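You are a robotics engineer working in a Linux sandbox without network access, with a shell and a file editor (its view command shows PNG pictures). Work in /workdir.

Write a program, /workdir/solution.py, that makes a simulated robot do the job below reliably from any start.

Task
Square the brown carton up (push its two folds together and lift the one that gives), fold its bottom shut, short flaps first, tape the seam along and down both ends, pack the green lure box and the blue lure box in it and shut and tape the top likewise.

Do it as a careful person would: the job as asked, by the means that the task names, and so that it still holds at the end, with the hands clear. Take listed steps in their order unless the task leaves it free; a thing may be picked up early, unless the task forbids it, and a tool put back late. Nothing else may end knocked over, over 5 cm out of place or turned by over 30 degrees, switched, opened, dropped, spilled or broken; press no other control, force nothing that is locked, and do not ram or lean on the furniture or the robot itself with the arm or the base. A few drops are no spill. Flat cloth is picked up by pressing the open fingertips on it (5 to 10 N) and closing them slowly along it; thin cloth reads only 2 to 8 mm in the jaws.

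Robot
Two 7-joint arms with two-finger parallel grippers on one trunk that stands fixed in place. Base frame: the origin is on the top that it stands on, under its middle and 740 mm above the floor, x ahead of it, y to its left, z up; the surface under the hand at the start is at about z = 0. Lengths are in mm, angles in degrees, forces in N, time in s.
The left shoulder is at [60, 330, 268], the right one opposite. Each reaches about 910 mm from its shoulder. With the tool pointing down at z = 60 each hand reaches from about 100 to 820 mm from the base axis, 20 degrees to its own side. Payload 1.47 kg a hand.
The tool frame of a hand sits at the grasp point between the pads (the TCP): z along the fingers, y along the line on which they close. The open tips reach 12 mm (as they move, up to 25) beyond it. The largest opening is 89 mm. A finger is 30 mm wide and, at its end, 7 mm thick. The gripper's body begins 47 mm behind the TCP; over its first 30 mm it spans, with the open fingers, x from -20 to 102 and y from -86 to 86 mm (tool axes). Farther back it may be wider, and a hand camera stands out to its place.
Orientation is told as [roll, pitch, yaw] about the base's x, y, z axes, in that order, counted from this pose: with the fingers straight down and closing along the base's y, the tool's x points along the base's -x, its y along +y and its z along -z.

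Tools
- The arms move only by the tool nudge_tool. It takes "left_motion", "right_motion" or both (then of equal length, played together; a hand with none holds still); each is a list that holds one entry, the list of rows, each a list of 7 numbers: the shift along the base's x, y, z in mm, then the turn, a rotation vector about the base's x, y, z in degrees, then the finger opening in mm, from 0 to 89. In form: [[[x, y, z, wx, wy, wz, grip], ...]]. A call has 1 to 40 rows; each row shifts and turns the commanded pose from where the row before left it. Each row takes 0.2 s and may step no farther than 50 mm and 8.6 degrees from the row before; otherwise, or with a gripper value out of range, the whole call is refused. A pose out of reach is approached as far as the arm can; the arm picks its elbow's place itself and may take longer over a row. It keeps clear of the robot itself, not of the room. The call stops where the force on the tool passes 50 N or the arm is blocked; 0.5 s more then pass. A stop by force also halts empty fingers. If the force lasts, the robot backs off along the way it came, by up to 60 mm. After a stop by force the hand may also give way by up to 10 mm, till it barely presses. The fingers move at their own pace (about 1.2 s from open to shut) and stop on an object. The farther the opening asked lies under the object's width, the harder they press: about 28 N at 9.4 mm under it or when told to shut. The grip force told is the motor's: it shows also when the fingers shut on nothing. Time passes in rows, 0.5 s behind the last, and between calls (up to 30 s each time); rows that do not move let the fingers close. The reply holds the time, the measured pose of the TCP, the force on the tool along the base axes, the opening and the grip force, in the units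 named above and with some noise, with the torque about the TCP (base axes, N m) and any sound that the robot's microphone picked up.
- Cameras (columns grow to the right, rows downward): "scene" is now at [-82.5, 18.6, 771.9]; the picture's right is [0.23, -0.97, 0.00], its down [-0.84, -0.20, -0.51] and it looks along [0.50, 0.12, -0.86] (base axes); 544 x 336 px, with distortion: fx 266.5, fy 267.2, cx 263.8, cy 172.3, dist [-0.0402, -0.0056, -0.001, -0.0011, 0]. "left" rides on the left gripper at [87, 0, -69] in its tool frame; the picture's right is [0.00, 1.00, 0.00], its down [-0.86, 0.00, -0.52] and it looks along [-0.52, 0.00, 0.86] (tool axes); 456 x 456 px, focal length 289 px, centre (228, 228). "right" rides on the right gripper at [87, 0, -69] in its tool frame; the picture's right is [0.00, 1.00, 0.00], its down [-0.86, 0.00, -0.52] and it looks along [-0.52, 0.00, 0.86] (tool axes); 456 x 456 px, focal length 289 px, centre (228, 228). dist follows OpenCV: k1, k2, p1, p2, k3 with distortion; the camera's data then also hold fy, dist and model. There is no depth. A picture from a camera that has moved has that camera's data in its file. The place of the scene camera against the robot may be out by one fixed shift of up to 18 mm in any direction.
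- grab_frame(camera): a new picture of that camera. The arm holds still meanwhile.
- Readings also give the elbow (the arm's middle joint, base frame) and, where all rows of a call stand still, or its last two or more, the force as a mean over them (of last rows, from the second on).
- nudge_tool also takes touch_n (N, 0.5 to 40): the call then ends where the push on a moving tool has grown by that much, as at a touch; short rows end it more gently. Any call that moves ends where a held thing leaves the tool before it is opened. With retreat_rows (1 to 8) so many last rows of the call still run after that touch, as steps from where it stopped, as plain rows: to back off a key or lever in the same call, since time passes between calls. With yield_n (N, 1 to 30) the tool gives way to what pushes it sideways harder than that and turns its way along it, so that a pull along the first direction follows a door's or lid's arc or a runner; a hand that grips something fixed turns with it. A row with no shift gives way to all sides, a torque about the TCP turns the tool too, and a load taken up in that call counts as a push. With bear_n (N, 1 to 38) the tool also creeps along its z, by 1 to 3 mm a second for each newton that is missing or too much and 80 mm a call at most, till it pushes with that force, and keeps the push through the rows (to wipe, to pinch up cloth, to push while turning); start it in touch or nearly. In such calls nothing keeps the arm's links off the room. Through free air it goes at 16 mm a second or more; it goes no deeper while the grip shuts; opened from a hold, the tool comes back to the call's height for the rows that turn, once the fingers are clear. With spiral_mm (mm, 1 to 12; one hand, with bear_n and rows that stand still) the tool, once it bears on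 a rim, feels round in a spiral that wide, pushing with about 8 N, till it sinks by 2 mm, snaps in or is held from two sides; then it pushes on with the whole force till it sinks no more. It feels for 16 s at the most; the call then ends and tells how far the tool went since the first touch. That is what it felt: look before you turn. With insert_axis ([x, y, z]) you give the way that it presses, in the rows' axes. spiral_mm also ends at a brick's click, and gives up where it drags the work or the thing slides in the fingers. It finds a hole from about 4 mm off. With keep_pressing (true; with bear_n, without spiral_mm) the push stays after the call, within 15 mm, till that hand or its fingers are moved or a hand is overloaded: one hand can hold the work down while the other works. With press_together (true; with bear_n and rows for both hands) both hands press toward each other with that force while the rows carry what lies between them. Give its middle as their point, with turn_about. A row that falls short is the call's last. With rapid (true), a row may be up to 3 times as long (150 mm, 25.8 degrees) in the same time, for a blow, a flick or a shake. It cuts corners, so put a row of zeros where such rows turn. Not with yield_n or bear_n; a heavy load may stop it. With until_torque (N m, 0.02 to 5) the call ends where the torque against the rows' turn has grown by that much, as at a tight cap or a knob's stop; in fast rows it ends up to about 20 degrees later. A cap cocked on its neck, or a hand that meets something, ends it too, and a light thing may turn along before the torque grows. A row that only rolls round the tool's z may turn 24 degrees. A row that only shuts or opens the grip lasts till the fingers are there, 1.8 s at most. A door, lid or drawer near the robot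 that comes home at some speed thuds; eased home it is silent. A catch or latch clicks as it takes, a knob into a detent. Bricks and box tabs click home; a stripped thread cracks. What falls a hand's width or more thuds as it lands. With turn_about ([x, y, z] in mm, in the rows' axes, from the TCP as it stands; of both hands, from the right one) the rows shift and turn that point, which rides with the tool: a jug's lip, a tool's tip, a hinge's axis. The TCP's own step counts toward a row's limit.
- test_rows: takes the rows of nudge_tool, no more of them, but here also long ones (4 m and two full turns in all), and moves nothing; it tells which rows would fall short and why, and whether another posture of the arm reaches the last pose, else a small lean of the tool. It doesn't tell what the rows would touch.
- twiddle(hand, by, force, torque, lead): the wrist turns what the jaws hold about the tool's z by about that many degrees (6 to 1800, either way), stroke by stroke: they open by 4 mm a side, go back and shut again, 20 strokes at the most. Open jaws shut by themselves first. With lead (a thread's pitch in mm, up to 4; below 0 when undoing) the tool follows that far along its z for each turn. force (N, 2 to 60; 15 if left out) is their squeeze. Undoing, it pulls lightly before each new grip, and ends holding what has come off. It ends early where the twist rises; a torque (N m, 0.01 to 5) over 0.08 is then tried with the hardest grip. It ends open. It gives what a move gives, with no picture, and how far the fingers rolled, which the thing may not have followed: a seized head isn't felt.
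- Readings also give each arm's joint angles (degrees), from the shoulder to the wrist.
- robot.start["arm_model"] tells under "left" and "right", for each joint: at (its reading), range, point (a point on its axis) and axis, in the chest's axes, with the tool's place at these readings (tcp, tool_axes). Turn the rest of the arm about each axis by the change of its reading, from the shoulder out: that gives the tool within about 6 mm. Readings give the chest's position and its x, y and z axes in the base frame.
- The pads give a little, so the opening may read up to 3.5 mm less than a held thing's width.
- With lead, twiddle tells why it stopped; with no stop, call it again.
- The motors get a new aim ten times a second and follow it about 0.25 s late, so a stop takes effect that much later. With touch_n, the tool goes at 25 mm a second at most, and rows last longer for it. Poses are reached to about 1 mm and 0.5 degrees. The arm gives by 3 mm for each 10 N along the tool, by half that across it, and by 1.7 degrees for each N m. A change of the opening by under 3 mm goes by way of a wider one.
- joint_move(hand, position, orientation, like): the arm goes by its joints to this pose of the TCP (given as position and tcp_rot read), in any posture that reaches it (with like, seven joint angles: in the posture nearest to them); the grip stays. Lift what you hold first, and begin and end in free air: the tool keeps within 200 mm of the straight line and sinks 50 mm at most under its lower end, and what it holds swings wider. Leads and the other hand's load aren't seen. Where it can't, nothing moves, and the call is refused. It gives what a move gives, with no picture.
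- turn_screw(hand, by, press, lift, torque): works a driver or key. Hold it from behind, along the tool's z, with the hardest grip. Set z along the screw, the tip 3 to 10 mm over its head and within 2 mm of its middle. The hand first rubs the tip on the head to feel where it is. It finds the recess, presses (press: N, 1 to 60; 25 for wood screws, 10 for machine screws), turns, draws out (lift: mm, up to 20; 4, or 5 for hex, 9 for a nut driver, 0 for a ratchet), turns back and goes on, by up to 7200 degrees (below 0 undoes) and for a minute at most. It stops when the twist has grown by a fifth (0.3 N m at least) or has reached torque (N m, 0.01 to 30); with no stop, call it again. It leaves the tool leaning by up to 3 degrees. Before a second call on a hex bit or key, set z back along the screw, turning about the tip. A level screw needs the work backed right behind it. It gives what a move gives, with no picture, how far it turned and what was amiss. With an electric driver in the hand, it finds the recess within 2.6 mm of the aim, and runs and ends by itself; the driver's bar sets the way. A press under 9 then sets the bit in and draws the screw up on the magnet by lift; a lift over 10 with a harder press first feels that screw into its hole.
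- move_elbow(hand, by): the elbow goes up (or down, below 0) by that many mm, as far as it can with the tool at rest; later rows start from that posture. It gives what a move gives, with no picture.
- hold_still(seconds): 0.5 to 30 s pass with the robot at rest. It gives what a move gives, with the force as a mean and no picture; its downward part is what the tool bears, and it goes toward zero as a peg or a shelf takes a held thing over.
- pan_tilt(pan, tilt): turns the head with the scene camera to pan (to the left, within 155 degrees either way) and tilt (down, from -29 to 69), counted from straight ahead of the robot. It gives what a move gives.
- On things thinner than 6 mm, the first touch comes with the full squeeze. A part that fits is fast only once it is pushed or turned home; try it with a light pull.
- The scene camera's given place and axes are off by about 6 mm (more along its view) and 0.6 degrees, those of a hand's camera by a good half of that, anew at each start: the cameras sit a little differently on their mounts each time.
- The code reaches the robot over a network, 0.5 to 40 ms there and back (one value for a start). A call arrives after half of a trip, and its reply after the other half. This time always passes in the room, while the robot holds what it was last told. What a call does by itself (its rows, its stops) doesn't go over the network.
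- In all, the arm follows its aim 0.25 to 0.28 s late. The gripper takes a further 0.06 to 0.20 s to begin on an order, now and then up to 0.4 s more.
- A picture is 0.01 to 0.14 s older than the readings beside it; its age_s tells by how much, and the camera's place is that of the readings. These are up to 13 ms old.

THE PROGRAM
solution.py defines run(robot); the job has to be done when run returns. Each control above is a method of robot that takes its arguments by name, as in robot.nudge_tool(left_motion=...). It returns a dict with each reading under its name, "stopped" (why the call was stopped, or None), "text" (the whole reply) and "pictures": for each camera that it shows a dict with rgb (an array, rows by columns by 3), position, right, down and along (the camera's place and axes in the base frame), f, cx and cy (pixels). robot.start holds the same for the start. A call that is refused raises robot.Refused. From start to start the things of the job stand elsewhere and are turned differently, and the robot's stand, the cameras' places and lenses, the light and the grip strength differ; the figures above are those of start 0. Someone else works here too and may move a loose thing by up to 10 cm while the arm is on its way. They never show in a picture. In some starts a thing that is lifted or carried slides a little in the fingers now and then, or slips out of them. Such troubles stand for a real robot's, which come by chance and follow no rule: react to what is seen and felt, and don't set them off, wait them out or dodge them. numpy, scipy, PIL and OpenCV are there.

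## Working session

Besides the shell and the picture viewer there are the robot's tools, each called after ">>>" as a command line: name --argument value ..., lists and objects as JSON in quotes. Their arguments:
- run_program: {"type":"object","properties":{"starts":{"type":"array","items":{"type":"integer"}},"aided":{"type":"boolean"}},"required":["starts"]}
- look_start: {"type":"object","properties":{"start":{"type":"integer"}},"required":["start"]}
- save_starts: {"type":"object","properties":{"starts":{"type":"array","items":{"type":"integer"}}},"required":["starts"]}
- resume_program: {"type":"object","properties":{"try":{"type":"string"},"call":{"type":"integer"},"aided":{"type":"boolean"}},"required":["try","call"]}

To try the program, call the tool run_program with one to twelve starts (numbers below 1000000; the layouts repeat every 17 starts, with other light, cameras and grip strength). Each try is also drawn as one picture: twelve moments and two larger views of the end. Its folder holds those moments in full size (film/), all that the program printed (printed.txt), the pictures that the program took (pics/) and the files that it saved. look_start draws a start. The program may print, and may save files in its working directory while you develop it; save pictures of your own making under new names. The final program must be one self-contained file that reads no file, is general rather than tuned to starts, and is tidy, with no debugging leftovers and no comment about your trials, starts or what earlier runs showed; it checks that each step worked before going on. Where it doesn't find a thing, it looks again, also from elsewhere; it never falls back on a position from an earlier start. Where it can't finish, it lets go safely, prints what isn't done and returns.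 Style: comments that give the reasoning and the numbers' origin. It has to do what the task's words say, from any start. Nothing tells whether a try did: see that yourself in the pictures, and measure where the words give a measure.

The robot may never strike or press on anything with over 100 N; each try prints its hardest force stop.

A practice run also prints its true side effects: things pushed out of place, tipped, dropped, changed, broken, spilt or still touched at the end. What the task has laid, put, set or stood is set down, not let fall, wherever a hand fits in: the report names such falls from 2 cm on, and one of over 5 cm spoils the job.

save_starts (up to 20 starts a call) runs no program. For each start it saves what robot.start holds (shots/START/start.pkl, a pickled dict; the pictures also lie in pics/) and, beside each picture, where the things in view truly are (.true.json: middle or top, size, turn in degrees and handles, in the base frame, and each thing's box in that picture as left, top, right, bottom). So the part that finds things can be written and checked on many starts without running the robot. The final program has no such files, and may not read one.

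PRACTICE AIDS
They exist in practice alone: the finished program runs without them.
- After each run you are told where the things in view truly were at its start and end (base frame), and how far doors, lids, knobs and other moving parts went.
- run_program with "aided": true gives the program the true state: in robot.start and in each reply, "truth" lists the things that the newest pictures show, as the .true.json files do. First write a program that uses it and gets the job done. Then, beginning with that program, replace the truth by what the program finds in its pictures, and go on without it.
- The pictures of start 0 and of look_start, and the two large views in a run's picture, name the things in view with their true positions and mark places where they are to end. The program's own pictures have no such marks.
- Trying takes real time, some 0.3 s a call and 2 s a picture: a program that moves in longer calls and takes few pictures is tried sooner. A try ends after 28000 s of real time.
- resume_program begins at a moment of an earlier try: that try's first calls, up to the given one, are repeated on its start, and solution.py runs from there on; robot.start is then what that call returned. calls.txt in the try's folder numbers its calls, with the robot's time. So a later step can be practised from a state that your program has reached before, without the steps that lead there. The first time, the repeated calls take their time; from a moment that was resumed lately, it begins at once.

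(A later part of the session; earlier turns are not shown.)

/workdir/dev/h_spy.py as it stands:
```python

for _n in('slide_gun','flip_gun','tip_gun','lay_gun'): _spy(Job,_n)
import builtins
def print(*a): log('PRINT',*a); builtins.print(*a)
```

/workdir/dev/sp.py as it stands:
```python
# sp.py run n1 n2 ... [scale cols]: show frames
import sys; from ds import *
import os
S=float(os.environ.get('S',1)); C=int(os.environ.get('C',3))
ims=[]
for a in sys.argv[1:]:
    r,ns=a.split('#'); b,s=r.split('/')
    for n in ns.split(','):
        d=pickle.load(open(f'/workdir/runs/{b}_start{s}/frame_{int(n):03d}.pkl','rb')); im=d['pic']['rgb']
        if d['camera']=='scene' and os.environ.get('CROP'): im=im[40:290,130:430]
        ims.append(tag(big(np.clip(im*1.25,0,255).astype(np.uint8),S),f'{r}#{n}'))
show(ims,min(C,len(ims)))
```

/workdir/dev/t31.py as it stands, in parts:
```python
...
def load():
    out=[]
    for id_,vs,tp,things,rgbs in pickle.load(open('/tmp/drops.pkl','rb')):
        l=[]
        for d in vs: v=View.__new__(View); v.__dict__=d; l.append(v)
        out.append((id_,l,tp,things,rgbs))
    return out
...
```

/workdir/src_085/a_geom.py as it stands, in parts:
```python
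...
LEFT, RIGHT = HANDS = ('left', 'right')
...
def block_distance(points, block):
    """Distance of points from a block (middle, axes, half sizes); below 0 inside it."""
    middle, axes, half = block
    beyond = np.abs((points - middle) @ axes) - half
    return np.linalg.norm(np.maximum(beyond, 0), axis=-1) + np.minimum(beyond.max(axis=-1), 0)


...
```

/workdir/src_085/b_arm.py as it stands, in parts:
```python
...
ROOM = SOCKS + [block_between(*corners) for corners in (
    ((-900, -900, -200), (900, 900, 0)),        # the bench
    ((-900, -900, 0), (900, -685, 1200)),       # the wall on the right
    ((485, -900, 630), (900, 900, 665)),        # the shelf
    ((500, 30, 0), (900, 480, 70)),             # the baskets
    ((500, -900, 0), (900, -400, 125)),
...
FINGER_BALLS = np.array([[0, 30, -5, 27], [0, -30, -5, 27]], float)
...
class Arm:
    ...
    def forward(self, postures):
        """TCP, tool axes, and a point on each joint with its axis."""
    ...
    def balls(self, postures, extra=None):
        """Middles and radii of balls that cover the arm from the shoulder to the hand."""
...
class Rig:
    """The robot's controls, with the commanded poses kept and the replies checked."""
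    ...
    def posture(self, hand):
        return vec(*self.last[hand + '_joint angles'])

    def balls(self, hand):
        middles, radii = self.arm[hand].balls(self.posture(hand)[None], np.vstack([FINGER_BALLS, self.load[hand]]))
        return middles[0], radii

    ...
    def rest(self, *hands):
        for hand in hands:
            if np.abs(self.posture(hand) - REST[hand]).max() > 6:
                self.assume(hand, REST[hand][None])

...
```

```bash
cd /workdir/dev; ./sm 088; echo; ALL=1 W=220 ./lg 088/122 0 16; python3 - <<'E'
import pickle,glob,json
print(open('/workdir/runs/088_start122/pics/000_left.json').read()[:600])
E
```

```text
088_start112: 
    [8 #271] the fingers landed on something beside the green lure box ["('turn the
    [9 #307] the lure box has landed on something ["('pack the blue lure box', lamb (again)
088_start115: 
    [11 #427] what the right hand held has slipped out ["('tape the top', lambda: se
    [11 #469] the tape gun is not to be seen on the bench ["('tape the top', lambda: (again) (again) (again)
088_start118: 
    [1 #18] the blue lure box is not where it was ['fold, across = self.place_flat
088_start119: 
    [11 #383] stopped in row 7 (right hand): the held thing left the tool; the comma
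088_start122: 
    [0 #2] stopped (left hand): the force on the tool passed its limit at 50 N (t
    [1 #24] the fingers landed on something beside the green lure box ['fold, acro

===== 0 look over the bench call 0
#1 1s pan_t 
#2 3s joint L [446 174 382] F[-1. -0.1 -2.4] w88.8 q[ 25 -12 1 105 -8 86 -101] STOP ft hand): the force on the tool passed its limit at 50 N (the re 
TROUBLE stopped (left hand): the force on the tool passed its limit at 50 N (the readings are from after the stop); the commanded pose is now the measured one ['rig.rest(*HANDS)', 'self.assume(hand, REST[hand][None])']
#3 3s pic scene blue@[188,212,16]y109t0 bw:178.0 green@[201,44,16]y-157t0 redt@[239,-555,29]y17t0
PRINT Could not look over the bench: stopped (left hand): the force on the tool passed its limit at 50 N (the readings are from after the stop); the commanded pose is now the measured one.
#4 4s R [ 422 -325 296] F[ 0. 0.6 -0.3] w88.7 
#5 8s joint R [ 344 -478 345] F[0. 0.1 0.6] w88.7 q[ 14 -37 -29 126 -16 87 -8] 
#6 11s joint L [301 445 330] F[-0.4 0.4 0.6] w88.8 q[ 32 -56 -33 133 -27 96 7] 
===== 0 look over the bench call 6
#7 12s pan_t 
#8 12s pic right blue@[188,212,16]y109t0 green@[201,44,16]y-157t0 redt@[239,-555,29]y17t0
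 > find_gun (0.85 [ 237.6 -554.7 0. ] y17.0)
#9 12s pic scene blue@[188,212,16]y109t0 green@[201,44,16]y-157t0 redt@[239,-555,29]y17t0
 > find_lure green (0.88 [207. 44. 16.] y22.0)
#10 12s pic scene blue@[188,212,16]y109t0 green@[201,44,16]y-157t0 redt@[239,-555,29]y17t0
 > find_lure blue (0.91 [195.5 219.5 16. ] y109.0)
#11 12s pic scene blue@[188,212,16]y109t0 green@[201,44,16]y-157t0 redt@[239,-555,29]y17t0
 > find_lying (0.95 [151.6 -42.2 0. ] y77.3 2.11)
#12 17s joint L [258 -80 396] F[ 0.2 -1.2 -0.3] w88.8 q[ 33 12 20 77 21 109 -121] 
#13 17s pic left blue@[188,212,16]y109t0 green@[201,44,16]y-157t0 redt@[239,-555,29]y17t0
 > find_lying (0.97 [146.5 -42.9 0. ] y78.1 1.96)
#14 22s joint L [301 446 331] F[0.3 0.2 1.1] w88.8 q[ 32 -56 -33 133 -27 96 7] 
#15 22s pic scene blue@[188,212,16]y109t0 green@[201,44,16]y-157t0 redt@[239,-555,29]y17t0
 > find_lying (0.95 [151. -42.9 0. ] y77.5 2.11)
===== 1 slide the carton into place and set the head camera call 15
#16 22s pic scene blue@[188,212,16]y109t0 green@[201,44,16]y-157t0 redt@[239,-555,29]y17t0
 > find_lying (0.94 [148.3 -39.5 0. ] y77.6 2.15)
{"position": [376.8, 32.8, 410.5], "right": [-0.0007, 1.0, -0.0018], "down": [0.8557, 0.0015, 0.5175], "along": [0.5175, -0.0012, -0.8557], "f": 288.8, "cx": 228.0, "cy": 228.0, "age_s": 0.019}
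```

```bash
cd /workdir; tail -n 32 src/c_eyes.py; ls shots | sort -n | tr '\n' ' '; cat dev/ds.py
```

```text
        if view.agreement(hub(slant, slid, self.held_offset), marked, view.seen) < .75:
            raise Trouble('the tape gun does not sit in the fingers as it should')
        return slant, GUN_GRASP + X * slid

    def calibrate(self, place, sides):
        """The head camera's place is only known to 20 mm. Correct it so that it sees the flat carton
        where the left hand's camera does, from a place above and on some sides of the fingers."""
        roughly = self.lying()[1]
        guesses = [(yaw_of(roughly) + turn, 2) for turn in (-15, 0, 15)]
        found = [self.from_above(LEFT, place, side, NOT_CARTON).find_lying(guesses) for side in sides]
        self.rig.rest(LEFT)
        if min(score for score, *_ in found) < .8:
            raise Trouble('the left camera does not see the flat carton')
        middle = np.mean([fold - across * FLAT / 2 for _, fold, across, _ in found], axis=0)
        across = unit(sum(across * np.sign(across @ roughly) for _, _, across, _ in found))
        self.correction = np.zeros(3), np.eye(3)
        view = self.picture(ignoring=NOT_CARTON)
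        score, seen_fold, seen_across, _ = view.find_lying(guesses)
        if score < .8 or np.linalg.norm(seen_fold - seen_across * FLAT / 2 - middle) > 50:
            raise Trouble('the cameras disagree about the flat carton')
        solids = lying_shape(*(middle + across * FLAT / 2)[:2], yaw_of(across), 2) - middle

        def correction(values):
            return values[:2] @ view.axes[:2], Rotation.from_rotvec(values[2:5], degrees=True).as_matrix()

        def shape(*values):
            shift, turn = correction(values)
            return view.position + (middle + solids * (1 + values[5]) - view.position - shift) @ turn

        # The spreads are the stated errors of the camera's place and axes. The outline's size is left
        # free, for it tells more about the picture's blur than about the camera's distance.
        self.correction = correction(view.fit(shape, np.zeros(6), (10, 10, .6, .6, .6, .03), *view.card()))
0 1 2 3 4 5 6 7 8 9 10 11 12 13 14 15 16 import glob,pickle,numpy as np,cv2,re
def frames(pat='063',step=None,cam=None):
    for r in sorted(glob.glob(f'/workdir/runs/{pat}_*'),key=lambda r:(r[-20:].split('_')[0],int(r.split('start')[-1]))):
        for f in sorted(glob.glob(r+'/frame_*.pkl')):
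            d=pickle.load(open(f,'rb'))
            if (step is None or d['step'] in step) and (cam is None or d['camera'] in cam):
                d['id']=r.split('/')[-1].replace('_start','/')+'#'+f[-7:-4]; d['run']=r; d['n']=int(f[-7:-4]); d['T']={t['name']:t for t in d['last'].get('truth',[])}; yield d
def show(ims,cols,out='/workdir/v/a.png'):
    H=max(i.shape[0] for i in ims);W=max(i.shape[1] for i in ims)
    ims=[cv2.copyMakeBorder(i if i.ndim==3 else cv2.cvtColor(i,8),0,H-i.shape[0],0,W-i.shape[1],0) for i in ims]
    while len(ims)%cols: ims.append(ims[0]*0)
    cv2.imwrite(out,np.vstack([np.hstack(ims[i:i+cols]) for i in range(0,len(ims),cols)])[:,:,::-1])
def tag(im,t): return cv2.putText(np.ascontiguousarray(im),t,(3,12),0,.45,(255,255,0))
def big(im,s): return cv2.resize(im,None,fx=s,fy=s,interpolation=cv2.INTER_CUBIC if s>1 else cv2.INTER_AREA)
```

>>> save_starts --starts '[122,105,88,115]'

```text
shots/122: start.pkl, pics/000_scene.true.json, pics/000_right.true.json, pics/000_left.true.json
shots/105: start.pkl, pics/000_scene.true.json, pics/000_right.true.json, pics/000_left.true.json
shots/88: start.pkl, pics/000_scene.true.json, pics/000_right.true.json, pics/000_left.true.json
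shots/115: start.pkl, pics/000_scene.true.json, pics/000_right.true.json, pics/000_left.true.json
```

```bash
cd /workdir; python3 - <<'E'
import pickle,glob,numpy as np
for s in sorted(int(p.split('/')[1]) for p in glob.glob('shots/*/start.pkl')):
    d=pickle.load(open(f'shots/{s}/start.pkl','rb'))
    print(s,s%17,d['left_position'],d['left_tcp_rot'],d['left_joint angles'],d['right_position'],d['right_joint angles'])
E
ls runs/088_start122/film | head -20
```

```text
0 0 [429.4, 316.4, 275.2] [0.0, -0.1, 0.0] [81.8, -51.4, -56.8, 126.7, -40.9, 88.3, -140.4] [549.7, -330.3, 275.0] [103.3, -33.8, -85.1, 104.5, -34.2, 80.6, -154.5]
1 1 [377.3, 268.2, 326.7] [0.0, 0.0, 0.0] [71.2, -45.1, -40.3, 127.1, -27.3, 90.2, -139.9] [549.6, -330.1, 216.1] [-74.2, 47.4, 95.3, 110.2, -48.1, 80.3, -145.7]
2 2 [449.7, 288.6, 237.5] [0.0, 0.0, 0.0] [71.6, -30.3, -56.6, 129.9, -26.6, 70.1, -151.3] [380.2, -93.9, 342.5] [44.1, -15.8, -6.6, 114.3, -1.8, 81.4, -141.9]
3 3 [383.8, 77.2, 337.7] [0.0, 0.0, 0.0] [41.1, -13.2, -2.7, 112.8, -0.6, 80.4, -141.5] [419.5, -340.0, 276.1] [66.5, -43.1, -51.6, 129.3, -32.7, 82.3, -151.2]
4 4 [585.7, 288.5, 237.4] [0.0, 0.0, 0.0] [-59.6, 35.7, 81.5, 100.1, -36.3, 76.8, -150.5] [385.9, -67.7, 309.1] [41.2, -11.9, -2.2, 116.2, -0.5, 75.6, -140.8]
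5 5 [374.4, 271.3, 319.0] [0.1, -0.1, 0.1] [70.8, -46.2, -40.5, 128.8, -28.0, 89.6, -139.5] [385.5, -70.0, 312.0] [41.0, -12.2, -2.1, 116.1, -0.5, 76.2, -141.0]
6 6 [449.8, 287.6, 235.9] [0.0, 0.0, 0.0] [62.7, -24.6, -50.2, 130.5, -20.3, 67.2, -156.6] [442.6, -135.6, 289.7] [63.8, -11.7, -33.7, 117.0, -6.8, 72.9, -147.4]
7 7 [378.1, 101.1, 311.3] [0.1, -0.1, 0.0] [45.9, -17.1, -8.7, 120.5, -2.8, 76.5, -141.8] [398.4, -235.7, 324.9] [75.3, -38.3, -43.1, 123.7, -25.1, 86.6, -139.4]
8 8 [432.0, 166.0, 258.8] [0.0, 0.0, 0.0] [80.4, -21.6, -50.0, 125.1, -17.4, 70.1, -141.3] [428.1, -175.9, 269.9] [78.9, -24.0, -48.4, 124.9, -18.6, 72.4, -141.2]
9 9 [407.9, 218.5, 287.2] [0.0, 0.0, 0.1] [83.6, -39.3, -50.2, 127.0, -29.4, 81.8, -134.7] [431.4, -167.3, 272.1] [78.9, -21.8, -48.1, 123.5, -16.9, 72.2, -141.8]
10 10 [186.3, 710.1, 342.8] [0.0, 0.0, 0.0] [-66.7, -15.2, -4.2, 113.8, -1.1, 81.3, 109.4] [549.6, -330.6, 216.3] [104.7, -38.2, -88.8, 111.2, -40.0, 74.2, -150.9]
11 11 [390.9, 247.8, 337.7] [0.0, 0.0, 0.0] [84.8, -47.3, -45.9, 122.0, -31.9, 94.2, -132.8] [449.7, -108.9, 237.8] [26.0, -4.4, 3.5, 120.2, 0.3, 64.2, -150.7]
12 12 [403.8, 225.9, 294.4] [0.0, 0.0, 0.0] [84.5, -42.3, -49.9, 126.7, -31.1, 84.6, -133.5] [549.6, -330.4, 216.0] [-69.6, 67.5, 104.9, 108.2, -63.9, 96.1, -136.9]
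13 13 [436.3, 308.1, 236.3] [0.0, 0.0, 0.0] [58.4, -28.3, -48.0, 133.0, -22.3, 68.4, -157.4] [375.7, -110.4, 301.1] [60.4, -20.0, -21.8, 123.4, -7.5, 75.3, -138.3]
14 14 [403.6, 226.6, 282.0] [0.0, 0.0, 0.1] [93.9, -51.4, -54.2, 127.6, -39.3, 89.0, -126.1] [430.5, -169.7, 254.0] [80.3, -22.4, -50.2, 126.2, -18.2, 69.5, -141.2]
15 15 [364.9, 142.7, 310.2] [0.0, 0.0, 0.0] [45.3, -24.2, -11.2, 126.4, -4.7, 77.4, -143.9] [420.3, -194.1, 248.0] [79.0, -28.4, -50.2, 130.1, -22.8, 70.5, -139.6]
16 16 [368.3, 280.2, 305.5] [0.0, 0.0, 0.0] [60.3, -43.6, -36.1, 132.6, -24.0, 85.4, -145.4] [450.2, -107.2, 273.9] [30.2, -5.4, -0.5, 115.3, -0.1, 70.1, -150.3]
88 3 [448.2, 115.8, 275.4] [0.0, 0.0, 0.1] [30.0, -6.5, -1.1, 116.3, -0.1, 70.2, -151.0] [464.9, -387.1, 313.9] [-63.4, -21.3, 46.6, 116.7, 15.6, 78.8, 158.1]
105 3 [457.4, 70.9, 212.8] [0.0, 0.0, 0.0] [23.0, 1.9, 10.3, 117.4, -0.4, 60.8, -146.6] [422.1, -356.0, 236.8] [64.7, -42.5, -55.8, 134.0, -35.1, 76.2, -153.2]
115 13 [403.4, 226.6, 307.2] [0.0, -0.1, 0.1] [78.6, -38.2, -46.0, 125.3, -26.6, 84.0, -137.5] [452.0, -99.7, 240.2] [24.6, -3.3, 5.7, 118.6, 0.4, 64.7, -149.9]
122 3 [461.7, 32.4, 340.9] [0.0, 0.0, 0.0] [22.6, 4.4, 14.6, 93.4, -1.1, 82.4, -142.7] [424.0, -325.1, 241.3] [70.3, -43.1, -55.8, 133.3, -35.4, 77.2, -147.8]
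00_0s.png
01_102s.png
02_159s.png
03_304s.png
04_405s.png
05_547s.png
06_596s.png
07_630s.png
08_668s.png
09_734s.png
10_831s.png
11_903s.png
```

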